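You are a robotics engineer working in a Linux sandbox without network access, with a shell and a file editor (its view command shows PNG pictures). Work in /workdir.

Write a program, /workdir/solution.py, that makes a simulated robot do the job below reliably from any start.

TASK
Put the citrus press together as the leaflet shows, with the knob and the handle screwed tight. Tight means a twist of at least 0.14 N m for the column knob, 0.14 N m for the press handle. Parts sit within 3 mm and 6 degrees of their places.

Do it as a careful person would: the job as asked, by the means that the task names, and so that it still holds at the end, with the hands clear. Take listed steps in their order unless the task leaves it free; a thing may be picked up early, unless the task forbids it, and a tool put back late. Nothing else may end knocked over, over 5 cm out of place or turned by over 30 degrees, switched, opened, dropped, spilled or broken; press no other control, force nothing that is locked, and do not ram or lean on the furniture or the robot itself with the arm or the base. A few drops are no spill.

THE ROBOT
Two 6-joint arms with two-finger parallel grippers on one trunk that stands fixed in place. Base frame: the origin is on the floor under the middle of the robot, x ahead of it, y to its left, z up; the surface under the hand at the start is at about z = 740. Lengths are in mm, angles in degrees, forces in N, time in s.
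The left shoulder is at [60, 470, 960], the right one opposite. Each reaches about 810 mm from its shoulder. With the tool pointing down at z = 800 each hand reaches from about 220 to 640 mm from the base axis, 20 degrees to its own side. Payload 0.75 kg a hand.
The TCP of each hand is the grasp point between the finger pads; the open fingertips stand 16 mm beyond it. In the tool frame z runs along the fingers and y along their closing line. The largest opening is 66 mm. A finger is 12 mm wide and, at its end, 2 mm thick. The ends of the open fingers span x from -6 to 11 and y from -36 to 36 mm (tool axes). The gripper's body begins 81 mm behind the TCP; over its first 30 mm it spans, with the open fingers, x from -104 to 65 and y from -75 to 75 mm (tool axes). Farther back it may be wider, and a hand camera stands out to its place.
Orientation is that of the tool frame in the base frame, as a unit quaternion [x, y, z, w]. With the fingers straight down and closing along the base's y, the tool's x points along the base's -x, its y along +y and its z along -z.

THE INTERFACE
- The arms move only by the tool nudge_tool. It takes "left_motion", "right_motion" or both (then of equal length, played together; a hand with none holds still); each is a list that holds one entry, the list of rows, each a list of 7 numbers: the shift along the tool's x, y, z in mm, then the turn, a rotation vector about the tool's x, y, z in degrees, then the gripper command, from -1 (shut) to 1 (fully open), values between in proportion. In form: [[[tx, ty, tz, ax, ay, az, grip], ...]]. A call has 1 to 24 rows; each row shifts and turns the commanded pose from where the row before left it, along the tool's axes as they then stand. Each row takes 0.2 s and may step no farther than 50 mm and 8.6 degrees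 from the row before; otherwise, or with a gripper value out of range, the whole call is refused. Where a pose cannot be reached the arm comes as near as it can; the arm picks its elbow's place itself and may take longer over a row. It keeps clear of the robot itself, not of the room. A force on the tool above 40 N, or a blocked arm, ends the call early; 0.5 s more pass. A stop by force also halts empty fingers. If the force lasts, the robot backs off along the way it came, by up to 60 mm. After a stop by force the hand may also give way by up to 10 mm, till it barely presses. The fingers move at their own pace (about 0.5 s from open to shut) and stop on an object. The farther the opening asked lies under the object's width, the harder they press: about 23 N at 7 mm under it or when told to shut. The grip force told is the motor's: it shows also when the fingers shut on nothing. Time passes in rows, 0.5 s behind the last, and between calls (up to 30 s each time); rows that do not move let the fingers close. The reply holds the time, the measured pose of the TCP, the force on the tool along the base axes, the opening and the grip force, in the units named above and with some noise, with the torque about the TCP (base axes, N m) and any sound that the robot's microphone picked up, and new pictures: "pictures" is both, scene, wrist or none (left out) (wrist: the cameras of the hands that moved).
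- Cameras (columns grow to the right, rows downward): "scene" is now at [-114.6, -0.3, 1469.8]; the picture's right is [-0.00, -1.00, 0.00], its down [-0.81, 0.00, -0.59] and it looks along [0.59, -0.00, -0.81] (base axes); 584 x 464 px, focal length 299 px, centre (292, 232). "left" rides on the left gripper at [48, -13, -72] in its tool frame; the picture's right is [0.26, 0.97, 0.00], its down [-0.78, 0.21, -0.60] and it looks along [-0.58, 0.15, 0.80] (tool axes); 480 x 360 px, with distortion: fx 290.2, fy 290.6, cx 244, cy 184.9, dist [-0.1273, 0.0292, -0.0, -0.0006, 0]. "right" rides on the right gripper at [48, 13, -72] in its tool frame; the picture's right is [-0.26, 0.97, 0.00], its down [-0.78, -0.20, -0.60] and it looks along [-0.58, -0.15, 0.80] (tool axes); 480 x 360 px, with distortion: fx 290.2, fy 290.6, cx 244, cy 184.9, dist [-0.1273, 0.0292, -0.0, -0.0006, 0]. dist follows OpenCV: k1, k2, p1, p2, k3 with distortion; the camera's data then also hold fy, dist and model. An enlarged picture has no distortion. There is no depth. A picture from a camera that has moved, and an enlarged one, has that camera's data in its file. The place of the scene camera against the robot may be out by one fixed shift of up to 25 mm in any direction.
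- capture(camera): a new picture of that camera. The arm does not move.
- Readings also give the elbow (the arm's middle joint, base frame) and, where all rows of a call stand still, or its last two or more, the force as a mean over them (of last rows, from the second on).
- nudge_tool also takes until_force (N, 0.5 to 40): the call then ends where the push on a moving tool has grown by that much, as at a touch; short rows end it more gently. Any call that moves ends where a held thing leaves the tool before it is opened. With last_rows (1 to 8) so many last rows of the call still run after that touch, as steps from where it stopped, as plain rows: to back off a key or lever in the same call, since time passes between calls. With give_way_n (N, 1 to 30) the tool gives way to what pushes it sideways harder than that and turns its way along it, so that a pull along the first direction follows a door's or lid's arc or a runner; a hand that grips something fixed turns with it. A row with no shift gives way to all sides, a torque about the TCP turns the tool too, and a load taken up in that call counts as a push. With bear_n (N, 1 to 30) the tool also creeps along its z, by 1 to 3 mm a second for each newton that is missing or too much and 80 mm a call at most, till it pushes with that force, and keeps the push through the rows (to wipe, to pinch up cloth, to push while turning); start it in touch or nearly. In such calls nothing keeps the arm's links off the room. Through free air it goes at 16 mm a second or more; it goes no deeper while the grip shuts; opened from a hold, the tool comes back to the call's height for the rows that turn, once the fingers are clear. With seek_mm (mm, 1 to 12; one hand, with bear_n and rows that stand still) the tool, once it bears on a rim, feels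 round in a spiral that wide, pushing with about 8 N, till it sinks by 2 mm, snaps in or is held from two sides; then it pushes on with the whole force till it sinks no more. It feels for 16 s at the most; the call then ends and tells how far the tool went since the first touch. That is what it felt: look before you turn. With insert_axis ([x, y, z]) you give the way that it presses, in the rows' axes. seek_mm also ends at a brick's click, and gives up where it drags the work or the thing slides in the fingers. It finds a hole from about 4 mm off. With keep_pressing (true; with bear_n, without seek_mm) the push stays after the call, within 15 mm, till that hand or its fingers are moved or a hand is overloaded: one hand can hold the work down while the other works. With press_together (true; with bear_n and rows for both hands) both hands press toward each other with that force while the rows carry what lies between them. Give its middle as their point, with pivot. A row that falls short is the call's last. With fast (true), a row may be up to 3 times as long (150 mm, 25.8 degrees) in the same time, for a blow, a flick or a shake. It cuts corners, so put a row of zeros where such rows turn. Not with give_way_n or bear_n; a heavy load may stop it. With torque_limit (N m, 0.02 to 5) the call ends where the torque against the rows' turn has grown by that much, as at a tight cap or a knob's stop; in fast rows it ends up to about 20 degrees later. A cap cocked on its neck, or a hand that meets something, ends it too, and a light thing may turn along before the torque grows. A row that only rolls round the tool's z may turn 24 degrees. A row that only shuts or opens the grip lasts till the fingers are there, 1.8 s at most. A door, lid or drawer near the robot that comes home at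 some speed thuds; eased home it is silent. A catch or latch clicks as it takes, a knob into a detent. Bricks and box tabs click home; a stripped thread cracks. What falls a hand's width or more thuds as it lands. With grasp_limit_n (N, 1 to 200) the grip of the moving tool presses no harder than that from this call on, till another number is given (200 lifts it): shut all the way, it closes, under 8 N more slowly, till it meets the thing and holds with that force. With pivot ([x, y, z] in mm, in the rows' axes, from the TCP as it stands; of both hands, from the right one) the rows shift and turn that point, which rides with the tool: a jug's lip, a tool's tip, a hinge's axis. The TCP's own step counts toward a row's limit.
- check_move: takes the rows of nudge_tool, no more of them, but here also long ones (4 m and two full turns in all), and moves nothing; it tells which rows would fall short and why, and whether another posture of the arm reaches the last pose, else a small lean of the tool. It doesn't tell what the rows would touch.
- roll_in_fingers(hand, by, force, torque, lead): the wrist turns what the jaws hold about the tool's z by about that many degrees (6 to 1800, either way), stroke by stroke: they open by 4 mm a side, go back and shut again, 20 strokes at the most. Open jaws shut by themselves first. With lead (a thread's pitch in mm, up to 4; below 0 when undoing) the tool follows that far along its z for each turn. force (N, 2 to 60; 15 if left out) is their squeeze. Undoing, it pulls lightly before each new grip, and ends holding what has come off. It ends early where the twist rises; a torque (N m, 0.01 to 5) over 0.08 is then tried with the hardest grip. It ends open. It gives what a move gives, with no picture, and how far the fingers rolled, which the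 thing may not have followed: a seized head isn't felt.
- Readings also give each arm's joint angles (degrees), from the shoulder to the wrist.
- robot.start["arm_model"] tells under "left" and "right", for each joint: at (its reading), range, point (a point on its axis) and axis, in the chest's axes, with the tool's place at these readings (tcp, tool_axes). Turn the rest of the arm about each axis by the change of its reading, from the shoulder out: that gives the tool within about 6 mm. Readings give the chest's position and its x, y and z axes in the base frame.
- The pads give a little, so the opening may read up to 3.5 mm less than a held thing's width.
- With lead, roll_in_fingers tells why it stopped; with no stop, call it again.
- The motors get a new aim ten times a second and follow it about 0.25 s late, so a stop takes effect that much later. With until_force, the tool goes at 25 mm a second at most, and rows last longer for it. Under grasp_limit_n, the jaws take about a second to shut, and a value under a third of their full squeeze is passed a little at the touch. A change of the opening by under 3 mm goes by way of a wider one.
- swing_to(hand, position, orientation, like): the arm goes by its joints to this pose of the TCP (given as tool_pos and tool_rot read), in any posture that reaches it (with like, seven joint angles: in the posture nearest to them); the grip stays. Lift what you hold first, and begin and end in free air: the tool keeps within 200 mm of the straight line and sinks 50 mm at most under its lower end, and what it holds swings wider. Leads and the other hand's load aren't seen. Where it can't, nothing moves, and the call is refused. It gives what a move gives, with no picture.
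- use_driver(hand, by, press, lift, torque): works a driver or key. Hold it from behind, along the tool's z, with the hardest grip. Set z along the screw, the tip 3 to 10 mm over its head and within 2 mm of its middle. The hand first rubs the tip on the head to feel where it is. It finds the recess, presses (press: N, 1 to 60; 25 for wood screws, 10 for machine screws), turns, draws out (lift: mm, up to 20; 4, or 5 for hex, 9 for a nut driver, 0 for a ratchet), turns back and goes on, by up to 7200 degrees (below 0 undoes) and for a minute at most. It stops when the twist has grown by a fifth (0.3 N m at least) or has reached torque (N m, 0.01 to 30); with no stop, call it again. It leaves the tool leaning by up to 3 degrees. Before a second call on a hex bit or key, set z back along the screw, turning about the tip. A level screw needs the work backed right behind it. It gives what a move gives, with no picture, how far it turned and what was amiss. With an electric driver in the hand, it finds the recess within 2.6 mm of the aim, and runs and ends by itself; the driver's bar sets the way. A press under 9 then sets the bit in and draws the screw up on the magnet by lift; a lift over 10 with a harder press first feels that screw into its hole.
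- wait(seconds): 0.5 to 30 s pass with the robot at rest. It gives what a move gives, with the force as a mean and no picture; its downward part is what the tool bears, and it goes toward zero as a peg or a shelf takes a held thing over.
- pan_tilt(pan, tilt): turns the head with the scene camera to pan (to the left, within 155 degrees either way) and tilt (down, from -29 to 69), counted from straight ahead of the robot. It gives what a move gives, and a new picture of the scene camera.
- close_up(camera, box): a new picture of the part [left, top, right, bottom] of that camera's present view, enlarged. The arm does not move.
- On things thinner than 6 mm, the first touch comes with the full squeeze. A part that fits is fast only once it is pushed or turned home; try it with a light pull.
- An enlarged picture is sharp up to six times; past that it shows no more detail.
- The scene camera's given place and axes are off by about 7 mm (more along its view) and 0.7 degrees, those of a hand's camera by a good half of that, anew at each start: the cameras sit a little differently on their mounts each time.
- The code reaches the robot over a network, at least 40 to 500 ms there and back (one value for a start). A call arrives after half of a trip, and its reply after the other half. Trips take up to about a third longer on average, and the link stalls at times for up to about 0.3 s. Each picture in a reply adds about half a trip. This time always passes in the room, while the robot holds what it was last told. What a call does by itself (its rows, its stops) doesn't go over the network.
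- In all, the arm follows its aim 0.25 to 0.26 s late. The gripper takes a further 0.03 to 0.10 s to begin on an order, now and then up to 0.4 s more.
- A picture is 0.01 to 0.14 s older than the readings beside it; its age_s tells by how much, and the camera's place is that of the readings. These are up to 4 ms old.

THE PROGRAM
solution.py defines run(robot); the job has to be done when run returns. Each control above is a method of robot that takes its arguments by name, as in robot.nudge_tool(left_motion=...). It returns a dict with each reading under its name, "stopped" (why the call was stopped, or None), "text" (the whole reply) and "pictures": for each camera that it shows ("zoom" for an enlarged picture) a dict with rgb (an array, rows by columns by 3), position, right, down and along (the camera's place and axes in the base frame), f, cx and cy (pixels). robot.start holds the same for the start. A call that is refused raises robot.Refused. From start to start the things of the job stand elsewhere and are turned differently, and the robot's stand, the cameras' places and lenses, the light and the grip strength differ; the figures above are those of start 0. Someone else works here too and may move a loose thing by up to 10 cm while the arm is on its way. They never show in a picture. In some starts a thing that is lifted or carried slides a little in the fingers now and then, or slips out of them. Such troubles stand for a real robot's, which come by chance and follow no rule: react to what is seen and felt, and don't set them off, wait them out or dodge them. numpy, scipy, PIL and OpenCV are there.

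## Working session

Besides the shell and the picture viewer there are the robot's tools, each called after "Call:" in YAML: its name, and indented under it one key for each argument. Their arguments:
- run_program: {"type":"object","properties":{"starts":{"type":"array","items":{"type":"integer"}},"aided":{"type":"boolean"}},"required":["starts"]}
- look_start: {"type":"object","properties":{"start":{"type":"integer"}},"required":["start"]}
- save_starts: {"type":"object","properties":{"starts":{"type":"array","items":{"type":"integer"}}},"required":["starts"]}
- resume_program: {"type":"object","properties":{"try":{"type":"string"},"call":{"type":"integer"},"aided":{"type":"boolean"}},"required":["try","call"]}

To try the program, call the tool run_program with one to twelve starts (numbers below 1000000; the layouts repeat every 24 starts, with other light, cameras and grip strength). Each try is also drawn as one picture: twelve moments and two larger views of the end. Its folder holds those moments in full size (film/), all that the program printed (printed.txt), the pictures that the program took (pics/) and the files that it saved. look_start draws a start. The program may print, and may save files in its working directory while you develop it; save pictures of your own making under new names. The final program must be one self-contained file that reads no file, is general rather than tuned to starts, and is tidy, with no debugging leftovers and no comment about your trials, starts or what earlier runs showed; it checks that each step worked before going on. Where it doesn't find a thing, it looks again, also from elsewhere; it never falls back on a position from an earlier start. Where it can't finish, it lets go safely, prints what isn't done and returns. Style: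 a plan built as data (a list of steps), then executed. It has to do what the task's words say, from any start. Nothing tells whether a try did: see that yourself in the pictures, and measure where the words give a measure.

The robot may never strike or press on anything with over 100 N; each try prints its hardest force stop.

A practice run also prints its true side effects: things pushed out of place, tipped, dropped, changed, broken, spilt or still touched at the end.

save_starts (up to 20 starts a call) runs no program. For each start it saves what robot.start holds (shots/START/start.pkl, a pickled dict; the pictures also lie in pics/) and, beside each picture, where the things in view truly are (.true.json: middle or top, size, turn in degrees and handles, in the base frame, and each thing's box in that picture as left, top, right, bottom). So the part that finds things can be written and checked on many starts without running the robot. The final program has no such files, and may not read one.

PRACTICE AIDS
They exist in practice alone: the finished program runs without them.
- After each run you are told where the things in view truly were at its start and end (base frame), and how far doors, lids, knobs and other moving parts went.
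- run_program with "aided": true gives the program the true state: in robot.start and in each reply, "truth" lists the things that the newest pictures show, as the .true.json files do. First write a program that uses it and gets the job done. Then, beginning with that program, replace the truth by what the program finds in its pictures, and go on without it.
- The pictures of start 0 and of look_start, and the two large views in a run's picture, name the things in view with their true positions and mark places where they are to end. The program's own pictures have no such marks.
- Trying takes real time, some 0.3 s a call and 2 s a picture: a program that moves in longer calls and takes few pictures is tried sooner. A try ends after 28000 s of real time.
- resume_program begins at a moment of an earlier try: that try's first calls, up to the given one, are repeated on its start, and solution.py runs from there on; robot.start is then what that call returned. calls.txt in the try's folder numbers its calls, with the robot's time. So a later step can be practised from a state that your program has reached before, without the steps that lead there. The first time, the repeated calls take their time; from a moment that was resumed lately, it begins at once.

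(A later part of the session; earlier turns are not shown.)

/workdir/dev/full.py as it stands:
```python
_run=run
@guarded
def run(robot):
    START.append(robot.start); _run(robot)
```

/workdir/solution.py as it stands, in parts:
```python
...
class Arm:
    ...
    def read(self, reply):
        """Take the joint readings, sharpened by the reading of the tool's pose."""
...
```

```bash
cd /workdir && ls && cat build.sh && wc -l src/* && ./build.sh dev/full.py && python3 -c "import ast;ast.parse(open('solution.py').read())" && wc solution.py
```

```text
build.sh
dev
pics
runs
shots
solution.py
src
start0
tmp
tools_mont.py
#!/bin/bash
# usage: build.sh [experiment file]   -> solution.py ; always refreshes dev/lib.py
cd /workdir; cat src/*.py dev/devtools.py > dev/lib.py
if [ -n "$1" ]; then cat dev/lib.py "$1" > solution.py; else cat src/*.py > solution.py; fi
    96 src/00_head.py
    66 src/10_chain.py
   227 src/20_view.py
   137 src/30_shape.py
    70 src/35_parts.py
   126 src/40_fit.py
   250 src/45_find.py
   195 src/50_rig.py
   345 src/55_plan.py
   217 src/60_bench.py
   398 src/70_work.py
    42 src/75_job.py
  2169 total
  2265  13135 113571 solution.py
```

```bash
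cd /workdir && cat src/60_bench.py src/70_work.py
```

```text
# ---------------------------------------------------------------- keeping track of the things

CALIBRATION_POSTURES = np.array([
    [13, -13, 141, 32, 34, -19], [16, 20, 95, 0, 82, -81], [53, 23, 98, -31, 87, -81],
    [40, -6, 138, -52, 58, 5], [50, 2, 120, -18, 62, 52], [52, 5, 120, 8, 22, 72],
    [-11, 16, 114, 56, 73, 101], [44, 10, 121, 103, -33, 11], [-8, 0, 140, -109, -50, -148]], float)
UNSEEN = Mesh([box(*WORK_AREA, (0, 105))], 14), shift(z=TABLE)      # where things not yet found may stand
LARGE = ("leaflet", "base")
CLEAR, FAIR = 0.3, 0.4      # the least likeness of a thing that is known to be there, and of one that is sought


def other(side):
    return SIDES[1 - SIDES.index(side)]


class Bench:
    """The robot at its table, and what it knows of the things there."""

    def __init__(self, rig):
        self.rig, self.arms = rig, rig.arms
        self.things, self.table = {}, None
        self.mounted = {}       # the parts that were last brought to their places -> those, in the base's axes
        self.fell = {}          # the parts that went astray -> the points from which they did

    def where(self, thing):
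        return thing.pose if thing.holder is None else self.arms[thing.holder].pose @ thing.pose

    def middle(self, thing):
        return move(self.where(thing), thing.mesh.middle)

    def load(self, side):
        return next((thing for thing in self.things.values() if thing.holder == side), None)

    def others(self, name):
        return [thing for thing in self.things.values() if thing.name != name]

    def space(self, side, without=None, extra=()):
        """What stands in one arm's way."""
        arm = self.arms[other(side)]
        pieces = [(thing.mesh, self.where(thing)) for thing in self.others(without) if thing.holder != side]
        return Space(self.arms[side], [*pieces, *arm_pieces(arm.chain.frames(arm.joints), arm.gap), *extra])

    def route(self, side, goal, extra=()):
        arm = self.arms[side]
        return self.space(side, extra=extra).route(arm.joints, goal, arm.gap, self.load(side))

    def travel(self, side, goal, extra=()):
        """Bring an arm to a posture, round all that is in the way."""
        if np.abs(goal - self.arms[side].joints).max() > 3:
            route = self.route(side, goal, extra)
            if route is None:
                raise Trouble(f"there is no free way for the {side} arm")
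            self.arms[side].travel(route)

    def park(self, *sides):
        for side in sides:
            self.travel(side, PARK)

    def viewpoints(self, side, point, elevation, extra, radius):
        """Postures in which a hand's camera sees what lies round a point; a low view goes across the scene camera's."""
        arm = self.arms[side]
        way, rise, distance, roll, offset = (a.ravel() for a in np.meshgrid(
            np.arange(0, 360, 10), elevation + np.array([-12, 0, 12]), (190, 240, 300), (0, 90, 180, 270), (8, 20)))
        frame = shift(*point) @ about("z", way) @ about("y", 90 + rise) @ shift(z=-distance) @ about("z", roll - 90)
        q, cost = postures_along(arm.chain, [frame @ about("x", -offset) @ inverse(self.rig.calibration.mounts[side])])
        along = np.cos(np.radians(way) - np.arctan2(*(point - self.rig.eye("scene"))[1::-1])) * np.cos(np.radians(rise))
        cost += (((rise - elevation) / 20) ** 2 + (distance / 400) ** 2 + 1.7 * along ** 2)[:, None]
        cost += 0.001 * np.abs(np.nan_to_num(q[0]) - arm.joints).sum(-1) + 0.1 * CHANCE.random(cost.shape)
        space, between = self.space(side, extra=extra), self.space(side)
        for k, turn in zip(*np.unravel_index(cost.argsort(None)[:np.isfinite(cost).sum()], cost.shape)):
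            sight = np.linspace(frame[k, :3, 3], point - (radius + 16) * frame[k, :3, 2], 16)
            if between.clearance(sight, 20) > 16 and min(space.room(q[0, k, turn], OPEN, most=30)) >= 30:
                yield q[0, k, turn]

    def watch(self, side, point, elevation, extra=(), radius=39):
        """Bring a hand's camera to see a point from a given elevation; tells whether it could."""
        for posture in itertools.islice(self.viewpoints(side, point, elevation, extra, radius), 0, 11, 10):
            route = self.route(side, posture, [piece for piece in extra if piece is UNSEEN])
            if route:
                self.arms[side].travel(route)
                self.arms[side].fingers(OPEN)
                return True
        return False

    def calibrate(self):
        """Let each hand look at the table from many sides, till cameras and arms agree."""
        for arm in self.arms.values():
            arm.swing(PARK)
        self.rig.aim_head()
        wide, scene, looks = self.rig.look("scene"), self.rig.survey(), []
        self.find_large(wide, scene)
        for change in (0, 4, -4):
            for side in SIDES:
                for q in CALIBRATION_POSTURES + change:
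                    if min(self.space(side, extra=[UNSEEN]).room(q, OPEN, most=30)) >= 30:
                        self.travel(side, q, [UNSEEN])
                        looks.append(self.rig.look(side))
                self.travel(side, PARK, [UNSEEN])
            good = self.rig.calibration.adjust(scene, looks)
            note("calibration", good, len(looks))
            if min(good.values()) >= 6:
                self.find_large(self.rig.calibration.place(wide), scene)
                return
        raise Trouble("the cameras could not be calibrated")

    def find_large(self, wide, scene):
        self.table, self.things = table_outline(scene), {}
        find_all(LARGE, [Clues(wide, self.table)], self.things)
        if "base" not in self.things:
            raise Trouble("the base is not to be seen")

    def carry_along(self, but=()):
        """Take the mounted parts to be in their places on the base."""
        for thing in self.things.values():
            if thing.name in self.mounted and thing.holder is None and thing not in but:
                thing.pose = self.things["base"].pose @ self.mounted[thing.name]

    def survey(self):
        """Look over the table; follow what has shifted, and seek what is no longer where it was."""
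        self.park(*SIDES)
        clues = [Clues(view, self.table) for view in self.rig.survey()]
        base = self.things["base"]
        base.pose = shift(*base.pose[:2, 3], TABLE) @ about("z", heading(base.pose))
        self.carry_along()
        note_before([base])
        score = examine(base, clues, self.others("base"))
        note("base", round(score, 2), to_twist(inverse(BEFORE["base"]) @ base.pose))
        if score < 0.45:
            found = find("base", clues, [thing for thing in self.others("base") if thing.name not in self.mounted])
            note("found base", round(found.score, 2), found.pose[:2, 3] - base.pose[:2, 3])
            base.pose = found.pose if found.score > score else base.pose
        self.carry_along()
        for thing in list(self.things.values()):
            if thing.name not in (*LARGE, *self.mounted) and not thing.holder:
                score = examine(copy.copy(thing), clues, self.others(thing.name))
                if score < 0.65 * thing.score:
                    note("gone", thing.name, round(score, 2), round(thing.score, 2))
                    del self.things[thing.name]
        find_all(LOOKS, clues, self.things)
        note_survey(self, clues)

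    def refit(self, thing, views, spread, starts, reaches=(12, 6, 3, 2)):
        """Fit a thing to pictures from the best of several poses, and tell how well they then bear it out."""
        trials = [Thing(thing.name, pose, thing.holder) for pose in starts]
        for trial in trials:
            free = doubt(self.where(trial), *spread)
            trial.score = likeness(fit({trial: free}, views, self.others(thing.name), reaches)[trial])
        best = max(trials, key=lambda trial: trial.score)
        thing.pose = best.pose
        note_fit(self, [thing], views, "refit", [round(100 * trial.score) for trial in trials])
        return best.score

    def close_up(self, camera, thing):
        return self.rig.look(camera, self.middle(thing), 2.2 * thing.mesh.radius + 50)

    def look_down(self, point, radius=39):
        """A picture from over a point of the table, by the nearer hand if it can."""
        for side in SIDES[::1 if point[1] > 0 else -1]:
            self.park(other(side))
            if self.watch(side, point, 72, [UNSEEN], radius):
                return [self.rig.look(side, point, 260)]
        return []

    def look_across(self, point, radius):
        """The cameras that show a point from two sides, once a hand has been brought to watch it."""
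        able = (side for side in SIDES if self.watch(side, point, 40, [UNSEEN], radius))
        return ["scene", *itertools.islice(able, 1)]

    def settle(self, thing):
        """Settle from two sides how a thing lies, and tell how well the pictures bear that out."""
        self.park(*SIDES)
        views = [self.close_up("scene", thing), *self.look_down(self.middle(thing), thing.mesh.radius)]
        poses = [thing.pose]
        if thing.score < 0.7:
            found = find(thing.name, [Clues(views[-1], self.table)], self.others(thing.name))
            note("again", thing.name, round(found.score, 2))
            if found.score > CLEAR and np.linalg.norm(self.middle(found) - self.middle(thing)) < 40:
                poses.append(found.pose)
        starts = [pose @ about("z", spin) for pose in poses for spin in PARTS[thing.name].spins]
        return self.refit(thing, views, (4, 1, 0.5 if thing.pose[2, 2] > 0.99 else 4, 6), starts)

    def look_below(self, name, start):
        """Seek a thing that has fallen from a point, and may lie askew on others."""
        self.park(*SIDES)
        point = (start + [*start[:2], TABLE]) / 2
        views = [self.rig.look("scene", point, 400), *map(self.rig.look, self.look_across(point, 80)[1:])]
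        thing = find_askew(name, start, [Clues(view, self.table) for view in views], self.others(name))
        note_fit(self, [thing], views, "askew", f"{thing.score:.2f} {self.middle(thing)}")
        return thing

    def search(self, name):
        """What the hands' cameras take for a thing, all over the table."""
        for y, x in itertools.product((0, -200, 200, -400, 400), (380, 580)):
            for view in self.look_down(np.array([x, y, TABLE])):
                thing = find(name, [Clues(view, self.table)], self.others(name))
                note("search", name, x, y, round(thing.score, 2))
                if thing.score > FAIR:
                    yield thing

    def locate(self, name):
        """Find a loose part: where it was last seen, below where it fell, or anywhere on the table."""
        scores = {None: CLEAR}
        if name in self.things:
            scores[self.things[name]] = self.settle(self.things[name])
        if name in self.fell and max(scores.values()) < 0.6:
            thing = self.look_below(name, self.fell[name])
            if thing.score > max(FAIR, *scores.values()):
                scores[thing] = min(thing.score, self.settle(thing)) - 0.05
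        suspects = self.search(name)
        while max(scores.values()) < FAIR and (thing := next(suspects, None)):
            scores[thing] = self.settle(thing)
        self.things[name] = max(scores, key=scores.get)
        if self.things[name] is None:
            del self.things[name]
            raise Trouble(f"the {name} is nowhere to be seen")


# ---------------------------------------------------------------- handling

# Where to try the mouth of a hole, one place after the other.
PROBES = [(0, 0), (0, 0), (1.5, 0), (-1.5, 0), (0, 1.5), (0, -1.5), (0, 0), (2, 2), (-2, -2), (2, -2), (-2, 2)]
# How a thing may have slid in the fingers, in the tool's axes.
SLIDES = np.array([*about("y", np.array([-24, -12, 12, 24])), *shift(x=np.array([-7, 7])), *shift(z=np.array([-7, 7]))])
SWINGS = about("y", np.r_[-84:-30:12, 36:90:12])
SINKS = shift(z=-np.arange(14, 60, 14))     # and how far down, in the room
PITCH, SEATED = 1.25, 2.0   # of the threads, and how high a part may seem to stand that is screwed down
NUDGES = (6, 10, 14, 18)    # where a tightening stroke halts to read the torque
LIGHT, EASY = 4.5, 8.0      # grip limits for running a nut down, and for a part that binds
FIRM = 830.0                # grip limit for tightening, times the part's width; it slips before the press turns


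class Fitter(Bench):
    """Picks parts up, puts them in their places and screws them tight."""

    def __init__(self, rig):
        super().__init__(rig)
        self.grips = {}         # side -> the grip that the hand has, or is about to take
        self.free_at = {}       # side -> height of the tool from which its load is free, while it is not
        self.started = set()    # the parts that have begun to take their thread

    def place(self, step):
        return self.things[step.on].pose @ shift(*step.at)

    def misfit(self, step):
        """Shift and turn by which a part is off its place, in that place's axes."""
        part = PARTS[step.part]
        twists = to_twist(inverse(self.place(step)) @ self.where(self.things[step.part]) @ inverse(part.alike))
        twist = twists[np.linalg.norm(twists[:, 3:], axis=1).argmin()]
        return twist * [1, 1, 1, 1, 1, part.turns < ROUND]

    def plan(self, step):
        """The holds at both ends of the first carry that brings a part toward its place."""
        part, thing = PARTS[step.part], self.things[step.part]
        self.park(*SIDES)
        spaces = {side: self.space(side, step.part) for side in SIDES}
        off = self.misfit(step)
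        start = Stance(thing.pose, step.rise - off[2]) if np.hypot(*off[:2]) < 15 else Stance(thing.pose)
        goal = Stance(self.place(step) @ shift(z=step.thread), step.rise - step.thread, fussy=True)
        holds, cost = Holds(part, part.grips, [start, goal], spaces).carries()
        if cost > 3:
            rests, leans = (free_stances(part, ways, self.table, self.others(step.part)) for ways in (part.rests, part.leans))
            holds, cost = Holds(part, part.grips, [start, goal, *rests], spaces).carries()
            if leans and not holds and thing.pose[2, 2] < 0:
                holds, cost = Holds(part, part.grips, [start, *leans, *rests], spaces).carries(len(leans))
        if holds is None:
            raise Trouble(f"no hand has room to bring the {step.part} to its place")
        note_plan(step, holds, cost)
        return holds[0], None if holds[1].stance is goal else holds[1].stance

    def approach(self, thing, hold):
        """Bring the open hand before a thing, and make sure that it is still there."""
        arm = self.arms[hold.side]
        arm.tried.append(hold.postures[0])
        self.park(other(hold.side))
        arm.fingers(hold.grip.opening)
        self.travel(hold.side, hold.postures[0])
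        views, before = [self.rig.look(hold.side), self.close_up("scene", thing)], self.middle(thing)
< truncated lines 280-319 >
...at has lost it is opened."""
        side, arm, before = thing.holder, self.arms[thing.holder], thing.pose
        views = [self.rig.look(side), self.close_up("scene", thing)]
        if arm.gap < SHUT:
            self.fell[thing.name] = self.middle(thing)
            del self.things[thing.name]
            self.let_go(side)
            raise Trouble(f"the {thing.name} is not in the hand")
        near = [*SLIDES @ before, *before @ about("z", np.array(spins[1:]))]
        far = [*SWINGS @ before, *inverse(arm.pose) @ SINKS @ arm.pose @ before]
        for enough, starts in ((0.5, []), (FAIR, near), (CLEAR, far)):
            if self.refit(thing, views, (3, 3, 4, 5), [thing.pose, *starts], (16, 8, 4, 2)) > enough:
                note("in hand", to_twist(thing.pose @ inverse(before)))
                return True
        thing.pose = before
        return False

    def guide(self, thing, goal, stride=10.0, learn=True):
        """Move a held thing straight to a pose; returns by how much it stays off."""
        arm = self.arms[thing.holder]
        arm.follow(arm.line(goal @ inverse(thing.pose), stride), learn)
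        return self.middle(thing) - move(goal, thing.mesh.middle)

    def slide(self, thing, by, start=None):
        """Lead a held thing straight up or down, giving way to what guides it; tells whether it went.

        Where it binds on the press, an easy grip lets it line itself up.
        """
        goal = self.where(thing) if start is None else start
        count = int(abs(by) / 45) + 1
        for _ in range(count):
            goal = shift(z=by / count) @ goal
            off = self.guide(thing, goal, 8, learn=False)
            note("slide", off)
            if thing.name in self.mounted and off[2] * -np.sign(by) > 6:
                self.arms[thing.holder].fingers(0, EASY)
                off = self.guide(thing, goal, 8, learn=False)
                note("eased", off)
            if abs(off[2]) > 15:
                return False
            goal = shift(*off[:2] / 2) @ goal
        return True

    def let_go(self, side):
        """Open a hand and draw it back from what it was at."""
        arm, thing = self.arms[side], self.load(side)
        arm.relax()
        if thing:
            thing.pose, thing.holder = self.where(thing), None
        self.free_at.pop(side, None)
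        arm.fingers(self.grips.pop(side).opening)
        arm.follow(arm.line(arm.pose @ shift(z=-BACK)))

    def bring(self, thing, stances):
        """Carry a held thing to over the best of some stances, and tell the hold there."""
        side = thing.holder
        self.park(other(side))
        for _ in range(3):
            grip = replace(self.grips[side], pose=inverse(thing.pose))
            hold = Holds(PARTS[thing.name], [grip], stances, {side: self.space(side)}).cheapest()
            if hold is None:
                raise Trouble(f"the hand has no room to put the {thing.name} down")
            note("bring", hold.postures[4], hold.postures[-1])
            self.travel(side, hold.postures[-1])
            self.see_in_hand(thing)
            if np.abs(to_twist(thing.pose @ grip.pose)).max() < 5:
                self.free_at[side] = self.arms[side].pose[2, 3]
                return hold
        raise Trouble(f"the {thing.name} keeps sliding in the fingers")

    def lower(self, thing, goal):
        """Lower a held thing toward a pose till it meets something, and let go."""
        for height in (36, 22, 10, -3):
            if self.guide(thing, shift(z=height) @ goal, 4, learn=False)[2] > 6:
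                break
        self.fell[thing.name] = self.middle(thing)
        self.let_go(thing.holder)

    def set_down(self, thing, stances):
        """Put a held thing on the table."""
        self.mounted.pop(thing.name, None)
        hold = self.bring(thing, stances)
        self.lower(thing, hold.stance.pose @ hold.turn)
        thing.pose = shift(z=TABLE - move(thing.pose, thing.mesh.hull)[:, 2].min()) @ thing.pose

    def sight(self, step, cameras, reaches=(4, 2)):
        """Measure a part together with the thing that it goes on, and tell how well the pictures bear it out."""
        thing, support = self.things[step.part], self.things[step.on]
        point, span = self.middle(thing) - [0, 0, 15], 1.7 * thing.mesh.radius + 60
        views = [self.rig.look(camera, point, span) for camera in cameras]
        if thing.holder:
            views.append(self.rig.look(thing.holder))
        doubts = {thing: doubt(self.where(thing), 3, 3, 3, 5),
                  support: doubt(support.pose, 2, 1, 0.3, 1.5 if step.thread else 0.3)}
        note_before(doubts)
        edges = fit(doubts, views, self.things.values(), reaches)
        self.carry_along(but=doubts)
        note_fit(self, list(doubts), views, "sight", self.misfit(step))
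        return min(likeness(edges[thing]), 2 * likeness(edges[support]))

    def mount(self, step):
        """Put a held part in its place under the eye of the other hand, and let go."""
        thing = self.things[step.part]
        self.mounted[step.part] = self.mounted.get(step.on, np.eye(4)) @ shift(*step.at)
        hold = self.bring(thing, [Stance(self.place(step) @ shift(z=step.thread), step.rise - step.thread)])
        arm, watcher = self.arms[hold.side], other(hold.side)
        arm.tried.append(hold.postures[0])
        sweep = [piece for q in hold.postures for piece in arm_pieces(arm.chain.frames(q), OPEN)]
        watching = self.watch(watcher, move(self.place(step), [0, 0, step.mouth + 15]), 20, sweep)
        cameras = ["scene", watcher] if watching else ["scene"]

        def over(height, aside=(0, 0)):
            return self.place(step) @ shift(*aside, height) @ hold.turn

        if self.sight(step, cameras, (16, 8, 4, 2)) < CLEAR:
            raise Trouble(f"the {step.part} or its place does not look as it should")
        depth = max(step.mouth - 9, step.thread - 3)
        for aside in PROBES:
            self.guide(thing, over(step.mouth + 8, aside))
            self.sight(step, cameras, (8, 4, 2))
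            off = self.guide(thing, over(step.mouth + 4, aside))
            note("aim", off)
            off = self.guide(thing, over(depth, aside), 4, learn=False)
            note("entry", off)
            self.sight(step, cameras, (8, 4, 2))
            if self.misfit(step)[2] < max(depth + 4.5, step.thread + 2.5):
                break
        else:
            raise Trouble(f"the {step.part} does not go on")
        if depth > step.thread and not self.slide(thing, -3 - depth, over(depth)):
            raise Trouble(f"the {step.part} jams")
        arm.tried.pop()
        self.let_go(hold.side)
        return cameras

    def sits(self, step, cameras):
        """Whether the pictures show a part in its place; one that is to be screwed may stand higher by its thread."""
        score = self.sight(step, cameras, (12, 6, 3, 2))
        off = self.misfit(step)
        return (score > CLEAR and np.hypot(*off[:2]) < 2.4 and -3 < off[2] < step.thread + 2.5
                and np.linalg.norm(off[3:]) < 4.5)

    def stroke(self, step, hold, stops, force):
        """Grip a part, turn it clockwise from stop to stop, open and go back; returns the torque at each stop."""
        arm, place = self.arms[hold.side], self.place(step)
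        centre = shift(*self.things[step.part].pose[:3, 3] - place[:3, 3]) @ place @ hold.turn
        if np.linalg.norm((arm.pose - centre @ hold.grip.pose)[:3, 3] * [1, 1, 0.5]) > 1.3:
            arm.reach(centre @ hold.grip.pose, within=1.3)
        if force:
            arm.fingers(0, force)
            if not hold.grip.feels_right(arm.gap):
                raise Trouble(f"the {step.part} is not between the fingers")
        path, torques = [arm.chain.solve(centre @ hold.grip.pose, arm.joints)], []
        for start, end in itertools.pairwise([0, *stops]):
            done = len(path)
            for angle in np.linspace(start, end, int((end - start) / 7) + 3)[1:]:
                path.append(arm.chain.solve(centre @ about("z", -angle) @ hold.grip.pose, path[-1]))
            if not np.isfinite(path).all():
                raise Trouble(f"the {hold.side} arm cannot reach")
            arm.follow(path[done:], learn=False, strained=True)
            torques.append(arm.torque[2])
        note("stroke", force, arm.gap, (arm.pose - arm.chain.tool(path[-1]))[:3, 3], np.round(100 * np.array(torques)))
        arm.fingers(hold.grip.opening)
        arm.follow(path[-2::-1])
        return np.array(torques)

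    def height(self, step, cameras):
        """How far a part that is being screwed down still stands over its place."""
        if self.sight(step, cameras, (16, 8, 4, 2)) < CLEAR:
            raise Trouble(f"the {step.part} does not look as it should")
        return self.misfit(step)[2]

    def tighten(self, step, hold, cameras):
        """Turn a seated part on in short, firm strokes; tells whether it bore the twist in two of them running.

        The joints' friction shows in the torque, so a stroke with open fingers is taken off.
        """
        borne = 0
        for _ in range(6):
            idle = self.stroke(step, hold, NUDGES, 0)
            twists = self.stroke(step, hold, NUDGES, FIRM / hold.grip.width) - idle
            note("twists", np.round(100 * twists))
            borne = borne + 1 if np.median(twists[1:]) > 1.15 * step.twist else 0
            if self.height(step, cameras) < SEATED and borne > 1:
                return True
        return False

    def screw(self, step):
        """Run a part down its thread, with a grip too light to shift the press, and tighten it."""
        thing = self.things[step.part]
        self.park(*SIDES)
        spaces = {side: self.space(side, step.part) for side in SIDES}
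        hold, arc = plan_strokes(PARTS[step.part], self.place(step) @ shift(z=step.thread / 2), spaces)
        note_plan(step, [hold], arc)
        arm, watcher = self.arms[hold.side], other(hold.side)
        self.approach(thing, hold)
        sweep = [piece for q in hold.postures[::3] for piece in arm_pieces(arm.chain.frames(q), OPEN)]
        cameras = ["scene", hold.side] + [watcher] * self.watch(watcher, self.middle(thing), 15, sweep)
        self.started.add(step.part)
        force, height = LIGHT, self.height(step, cameras)
        for _ in range(12):
            for _ in range(0, 360, arc):
                self.stroke(step, hold, [arc], force)
            before, height = height, self.height(step, cameras)
            if before - height < PITCH / 2.5:
                note_state(self, step.part + "_down")
                if height < SEATED and self.tighten(step, hold, cameras):
                    self.let_go(hold.side)
                    return
                force = min(force + 2, 2 * LIGHT)
        raise Trouble(f"the {step.part} does not come tight")

    def recover(self):
        """Get both hands clear after a trouble; a part that is still held stays in the hand."""
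        for side, arm in self.arms.items():
            try:
                arm.swing(arm.joints)
                if self.load(side):
                    self.lift(self.load(side))
                elif side in self.grips:
                    self.let_go(side)
            except Trouble as trouble:
                print(f"Also, {trouble}.")

    def put_aside(self, thing):
        """Put a held thing down on a free spot: as it rests best or, if need be, as it hangs in the hand."""
        part, (x, y, z) = PARTS[thing.name], self.where(thing)[2, :3]
        as_held = [np.degrees([np.arccos(np.clip(z, -1, 1)), np.arctan2(-y, -x)])]
        self.set_down(thing, [stance for rests, cost in ((part.rests, 0), (part.leans, 4), (as_held, 8))
                              for stance in free_stances(part, rests, self.table, self.others(thing.name), cost)])

    def see_at_place(self, step):
        """Look whether a part that was brought to its place is there; returns the cameras that show it."""
        thing, place = self.things[step.part], self.place(step)
        point = move(place, thing.mesh.middle)
        cameras = self.look_across(point, thing.mesh.radius)
        views = [self.rig.look(camera, point, 2.2 * thing.mesh.radius + 70) for camera in cameras]
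        starts = [place @ shift(z=height) @ about("z", spin)
                  for height in np.linspace(0, min(step.mouth, 48), 5) for spin in PARTS[step.part].spins]
        if self.refit(thing, views, (4, 4, 6, 6), starts) > FAIR:
            return cameras
        self.fell.setdefault(step.part, point + [0, 0, step.rise])
        self.started.discard(step.part)
        del self.mounted[step.part], self.things[step.part]
        raise Trouble(f"the {step.part} is not at its place")

    def fit_part(self, step):
        """One try at bringing a part from where it is to its place; tells whether it sits there."""
        if step.part in self.mounted:
            self.things.setdefault(step.part, Thing(step.part, self.place(step)))
        self.survey()
        if not any(map(self.load, SIDES)):
            if step.part not in self.mounted:
                self.locate(step.part)
            elif self.sits(step, self.see_at_place(step)) or step.part in self.started:
                return True
            take, halfway = self.plan(step)
            self.pick(self.things[step.part], take)
            if halfway:
                self.set_down(self.things[step.part], [halfway])
                return False
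        return self.sits(step, self.mount(step))

    def do(self, step):
        """Carry out one step, trying again after each trouble; a part that has been through two is gripped anew."""
        troubles = 0
        for arm in self.arms.values():
            arm.tried.clear()
        for _ in range(12):
            try:
                if troubles > 1 and any(map(self.load, SIDES)):
                    troubles = 0
                    self.put_aside(self.things[step.part])
                if self.fit_part(step):
                    note_state(self, step.part + "_on")
                    if step.twist:
                        self.screw(step)
                        note_state(self, step.part + "_tight")
                    return
            except Trouble as trouble:
                print(f"With the {step.part}: {trouble}.")
                note_trouble(self, step, trouble)
                self.recover()
                troubles = troubles + 1 if any(map(self.load, SIDES)) else 0
        raise Trouble(f"the {step.part} could not be fitted")

    def stand_down(self):
        """Put down what is still held, and bring the hands clear."""
        for _ in range(3):
            try:
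                for thing in filter(None, map(self.load, SIDES)):
                    self.put_aside(thing)
                self.park(*SIDES)
                return
            except Trouble as trouble:
                print(f"While clearing up: {trouble}.")
                self.recover()
```

```bash
cd /workdir && sed -n 55,108p src/70_work.py; cat src/75_job.py; cat dev/full.py; cat dev/res.sh; cat dev/devtools.py
```

```text
    def approach(self, thing, hold):
        """Bring the open hand before a thing, and make sure that it is still there."""
        arm = self.arms[hold.side]
        arm.tried.append(hold.postures[0])
        self.park(other(hold.side))
        arm.fingers(hold.grip.opening)
        self.travel(hold.side, hold.postures[0])
        views, before = [self.rig.look(hold.side), self.close_up("scene", thing)], self.middle(thing)
        score = self.refit(thing, views, (3, 1, 1, 3), [thing.pose])
        note("approach moved", self.middle(thing) - before)
        if score < CLEAR or np.linalg.norm(self.middle(thing) - before) > 8:
            raise Trouble(f"the {thing.name} is not where it was")
        self.grips[hold.side] = hold.grip

    def pick(self, thing, hold):
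        """Grip a thing and lift it clear."""
        arm = self.arms[hold.side]
        self.approach(thing, hold)
        tool = thing.pose @ hold.turn @ hold.grip.pose
        arm.reach(tool @ shift(z=-BACK / 2), within=1.5)
        arm.reach(tool, within=1.2)
        note("at grip", to_twist(inverse(tool) @ arm.pose))
        arm.fingers(0)
        note("gap", arm.gap, hold.grip.width)
        if not hold.grip.feels_right(arm.gap):
            raise Trouble(f"the {thing.name} is not between the fingers")
        gripped = inverse(arm.pose) @ thing.pose
        thing.pose, thing.holder = gripped, hold.side
        self.free_at[hold.side] = arm.pose[2, 3] + hold.stance.rise
        self.fell.pop(thing.name, None)
        if not self.lift(thing) or np.linalg.norm(move(thing.pose - gripped, thing.mesh.middle)) > 10:
            if thing.name not in self.mounted:
                self.lower(thing, tool @ thing.pose)
                raise Trouble(f"the {thing.name} slid in the fingers")

    def lift(self, thing):
        """Bring a gripped thing straight up till it is free; tells whether it can then be made out in the fingers."""
        side, arm = thing.holder, self.arms[thing.holder]
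        if side in self.free_at and arm.gap > SHUT:
            if not self.slide(thing, self.free_at[side] - arm.pose[2, 3]):
                self.let_go(side)
                raise Trouble(f"the {thing.name} does not come free")
            del self.free_at[side]
            arm.fingers(0)
        return self.see_in_hand(thing, PARTS[thing.name].spins)

    def see_in_hand(self, thing, spins=(0,)):
        """Measure a held thing anew; tells whether it could be made out. A hand that has lost it is opened."""
        side, arm, before = thing.holder, self.arms[thing.holder], thing.pose
        views = [self.rig.look(side), self.close_up("scene", thing)]
        if arm.gap < SHUT:
            self.fell[thing.name] = self.middle(thing)
            del self.things[thing.name]
            self.let_go(side)


# ---------------------------------------------------------------- the job

@dataclass
class Step:
    """A part, the thing it goes on, and its place in that thing's axes."""

    part: str
    on: str
    at: tuple
    mouth: float            # how far above its place the part begins to be guided
    rise: float             # how far above its place it is free
    thread: float = 0.0     # how far it is screwed down
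    twist: float = 0.0      # and how tight, in N m


PLAN = [
    Step("sleeve", "base", (0, 0, 16), 240, 264),
    Step("cup", "base", (SPAN, 0, 16), 3, 40),
    Step("bracket", "base", (0, 0, 106), 150, 174),
    Step("funnel", "bracket", (SPAN, 0, -25.4), 14, 48),
    Step("strainer", "funnel", (0, 0, 38.5), 14, 36),
    Step("spring", "base", (0, 0, 134), 122, 146),
    Step("head", "base", (0, 0, 209), 47, 71),
    Step("knob", "head", (-0.6, 0, 46.2), STUD, 30, thread=7.5, twist=0.14),
    Step("handle", "head", (84.8, 0, 44.4), STUD, 30, thread=5.3, twist=0.14),
]


def run(robot):
    fitter, to_do = Fitter(Rig(robot)), list(PLAN)
    try:
        fitter.calibrate()
        note_state(fitter, "start")
        while to_do:
            fitter.do(to_do[0])
            del to_do[0]
        print("The press is put together.")
    except Trouble as trouble:
        print(f"Giving up: {trouble}. Not done: {', '.join(step.part for step in to_do)}.")
    fitter.stand_down()
_run=run
@guarded
def run(robot):
    START.append(robot.start); _run(robot)
#!/bin/bash
# usage: res.sh run state firstpart
cd /workdir; sed "s#STATEFILE#/workdir/runs/$1/state_$2.pkl#; s#FIRSTPART#$3#" dev/res.py > tmp/res.py; ./build.sh tmp/res.py; grep "STATE $2" runs/$1/notes.txt


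# ======== dev tools
import pickle, time, traceback, os
np.set_printoptions(precision=1,suppress=True,linewidth=190)
LOG=[]; SHEETS=[]; START=[]; CALLS=[0]; NOTEFILE=[]; BEFORE={}; T0=time.time()
class Rec:
    def __init__(s,robot):
        s._r=robot; s.start=robot.start; s.Refused=robot.Refused; s._f=open('log.stream','wb'); s._keep('start',{},robot.start)
    def _keep(s,name,k,r):
        pickle.dump((name,k,r),s._f); s._f.flush(); LOG.append((name,k,r if name in('start','pan_tilt') else {a:b for a,b in r.items() if a in('t','truth')}))
    def __getattr__(s,name):
        def f(**k):
            try: r=getattr(s._r,name)(**k)
            except s.Refused as e: note('REFUSED',name,e); raise
            s._keep(name,k,r); CALLS[0]+=1
            if r.get('stopped') or r.get('sound'): note('!!',name,r.get('stopped'),r.get('sound')); _print(CALLS[0],name,str(r.get('stopped'))[:70],r.get('sound'))
            return r
        return f
_print=print
def print(*a,**k):
    _print(*a,**k)
    if LOG: note('PRINT',*a)
def now(): return next(r['t'] for _,_,r in LOG[::-1] if 't' in r)
def note(*a):
    if not LOG: return
    if not NOTEFILE: NOTEFILE.append(open('notes.txt','w'))
    _print(f'{CALLS[0]} {now():.0f}s',*a,file=NOTEFILE[0],flush=True)
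def truth():
    t={}
    for _,_,r in LOG:
        for x in r.get('truth',[]): t[x['name']]=x
    return t
NAMES={'press base':'base','juice cup':'cup','spacer sleeve':'sleeve','ring bracket':'bracket','juice funnel':'funnel','strainer cone':'strainer','coil spring':'spring','press head':'head','column knob':'knob','press handle':'handle','drying ring':'drying ring','peg board':'peg board'}
def from_truth(tr):
    out={}
    for k,t in tr.items():
        if k=='leaflet': out[k]=Thing(k,shift(*t['centre'][:2],TABLE)@about('z',t['yaw']+90)@shift(-95))
        if k not in NAMES: continue
        n=NAMES[k]; yaw=t['yaw']-(90 if n in('base','bracket','head','peg board') else 0)+(90 if n=='peg board' else 0)
        out[n]=Thing(n,shift(*t['centre'])@about('z',yaw)@about('y',t.get('tilt',0))@shift(*-SHAPES[n].middle))
    return out
def draw(edges,size=460,gamma=.7,focus=None,pad=1.3):
    v=edges[0].view; P=np.concatenate([e.pixels for e in edges]) if focus is None else focus
    if len(P)<2: P=np.array([[0,0],v.size])
    c=(P.min(0)+P.max(0))/2; r=max((P.max(0)-P.min(0)).max()/2*pad,40); k=size/2/r; M=np.array([[k,0,size/2-k*c[0]],[0,k,size/2-k*c[1]]])
    im=cv2.warpAffine((255*(v.rgb[...,::-1]/255.)**gamma).astype(np.uint8),M,(size,size),flags=cv2.INTER_CUBIC)
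    for e in edges:
        for p,ss in zip(e.pixels,e.support()): cv2.circle(im,tuple(np.round((M[:,:2]@p+M[:,2])*8).astype(int).tolist()),7,(0,255,255) if ss>.4 else (255,0,255),-1,cv2.LINE_AA,3)
    return im
def sheet(ims,cols,name):
    ims=list(ims)+[np.zeros_like(ims[0])]*(-len(ims)%cols); cv2.imwrite(name,np.vstack([np.hstack(ims[i:i+cols]) for i in range(0,len(ims),cols)]))
def note_before(doubts):
    BEFORE.clear(); BEFORE.update({t.name:t.pose for t in doubts})
def note_fit(b,things,views,label,extra):
    if not LOG: return
    E=[[Edges(v,v.pose,t.mesh,t.where(v),screens(v,b.others(t.name)),2,300) for t in things] for v in views]
    if label=='sight':
        d=[np.r_[move(t.pose,t.mesh.middle)-move(BEFORE[t.name],t.mesh.middle),np.linalg.norm(to_twist(inverse(BEFORE[t.name])@t.pose)[3:])] for t in things]; extra=f'{extra} moved {d[0]} {d[1]}'
    note(label,things[0].name,extra,'like',*['/'.join(f'{100*likeness([e[i]]):.0f}' for e in E) for i in range(len(things))])
    for j,e in enumerate(E):
        im=draw(e,400); cv2.putText(im,f'{CALLS[0]} {label} {things[0].name} {views[j].side}',(4,16),0,.5,(0,255,0),1); cv2.imwrite(f'fit_{CALLS[0]:04d}_{j}.jpg',im)
def note_survey(b,clues):
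    note('survey',' '.join(f'{k[:4]}{t.score*100:.0f}'+(f'T{angle_between(t.pose[:3,2],np.array([0,0,1.])):.0f}' if t.pose[2,2]<.99 else '') for k,t in b.things.items() if k not in b.mounted),'missing',[k for k in LOOKS if k not in b.things],f'cpu {time.process_time():.0f} real {time.time()-T0:.0f}')
def note_plan(step,holds,cost):
    note('PLAN',step.part,*[f'{h.side[0].upper()}{angle_between(h.grip.pose[:3,2],np.array([0,0,-1.])):.0f}w{h.grip.width:.0f}' for h in holds[::2]],f'{cost:.1f}',holds[0].postures[min(4,len(holds[0].postures)-1)])
SEEN=[]
def note_trouble(b,step,trouble):
    SEEN.append((step.part,str(trouble))); note('trace',' < '.join(f.name for f in traceback.extract_tb(trouble.__traceback__)[::-1]))
    if SEEN.count(SEEN[-1])>=4: raise RuntimeError('same trouble 4 times')
def note_state(b,name):
    while os.path.exists(f'state_{name}.pkl'): name+='+'
    rig=b.rig; lens=[r['pictures']['scene'] for m,_,r in LOG if m=='pan_tilt'] or START[1:]
    d={k:v for k,v in b.__dict__.items() if k not in('rig','arms','things','table','grips')}
    pickle.dump(dict(errors=rig.calibration.errors,start={k:v for k,v in START[0].items() if k!='truth'},n=CALLS[0],things={k:(t.name,t.pose,t.holder,t.score) for k,t in b.things.items()},
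        arms={s:(a.aim,a.opening,a.learnt) for s,a in rig.arms.items()},lens=lens[-1],rest=d,table=b.table.sides,grips={s:g.__dict__ for s,g in b.grips.items()}),open(f'state_{name}.pkl','wb'))
    note('STATE',name)
def restore(robot,state):
    d=pickle.load(open(state,'rb')); START.extend([d['start'],d['lens']]); first=robot.start; robot.start=d['start']; CALLS[0]=d['n']
    rig=Rig(robot); rig.calibration.assume(d['errors']); rig.lenses['scene']=View(d['lens'])
    for s,a in rig.arms.items(): a.aim,a.opening,a.learnt=d['arms'][s]
    b=Fitter(rig); b.things={k:Thing(*v) for k,v in d['things'].items()}; b.__dict__.update(d['rest']); b.table=Outline.__new__(Outline); b.table.sides=d['table']; b.grips={s:Grip(**g) for s,g in d['grips'].items()}
    return b
def resume(robot,state):
    b=restore(robot,state); b.rig.call('wait',seconds=.5); return b
def guarded(f):
    def run(robot):
        rec=Rec(robot)
        try: f(rec)
        except Exception: print(traceback.format_exc()[-900:])
        note(f'END cpu {time.process_time():.0f} real {time.time()-T0:.0f} rss {__import__("resource").getrusage(0).ru_maxrss//1024}')
    return run
```

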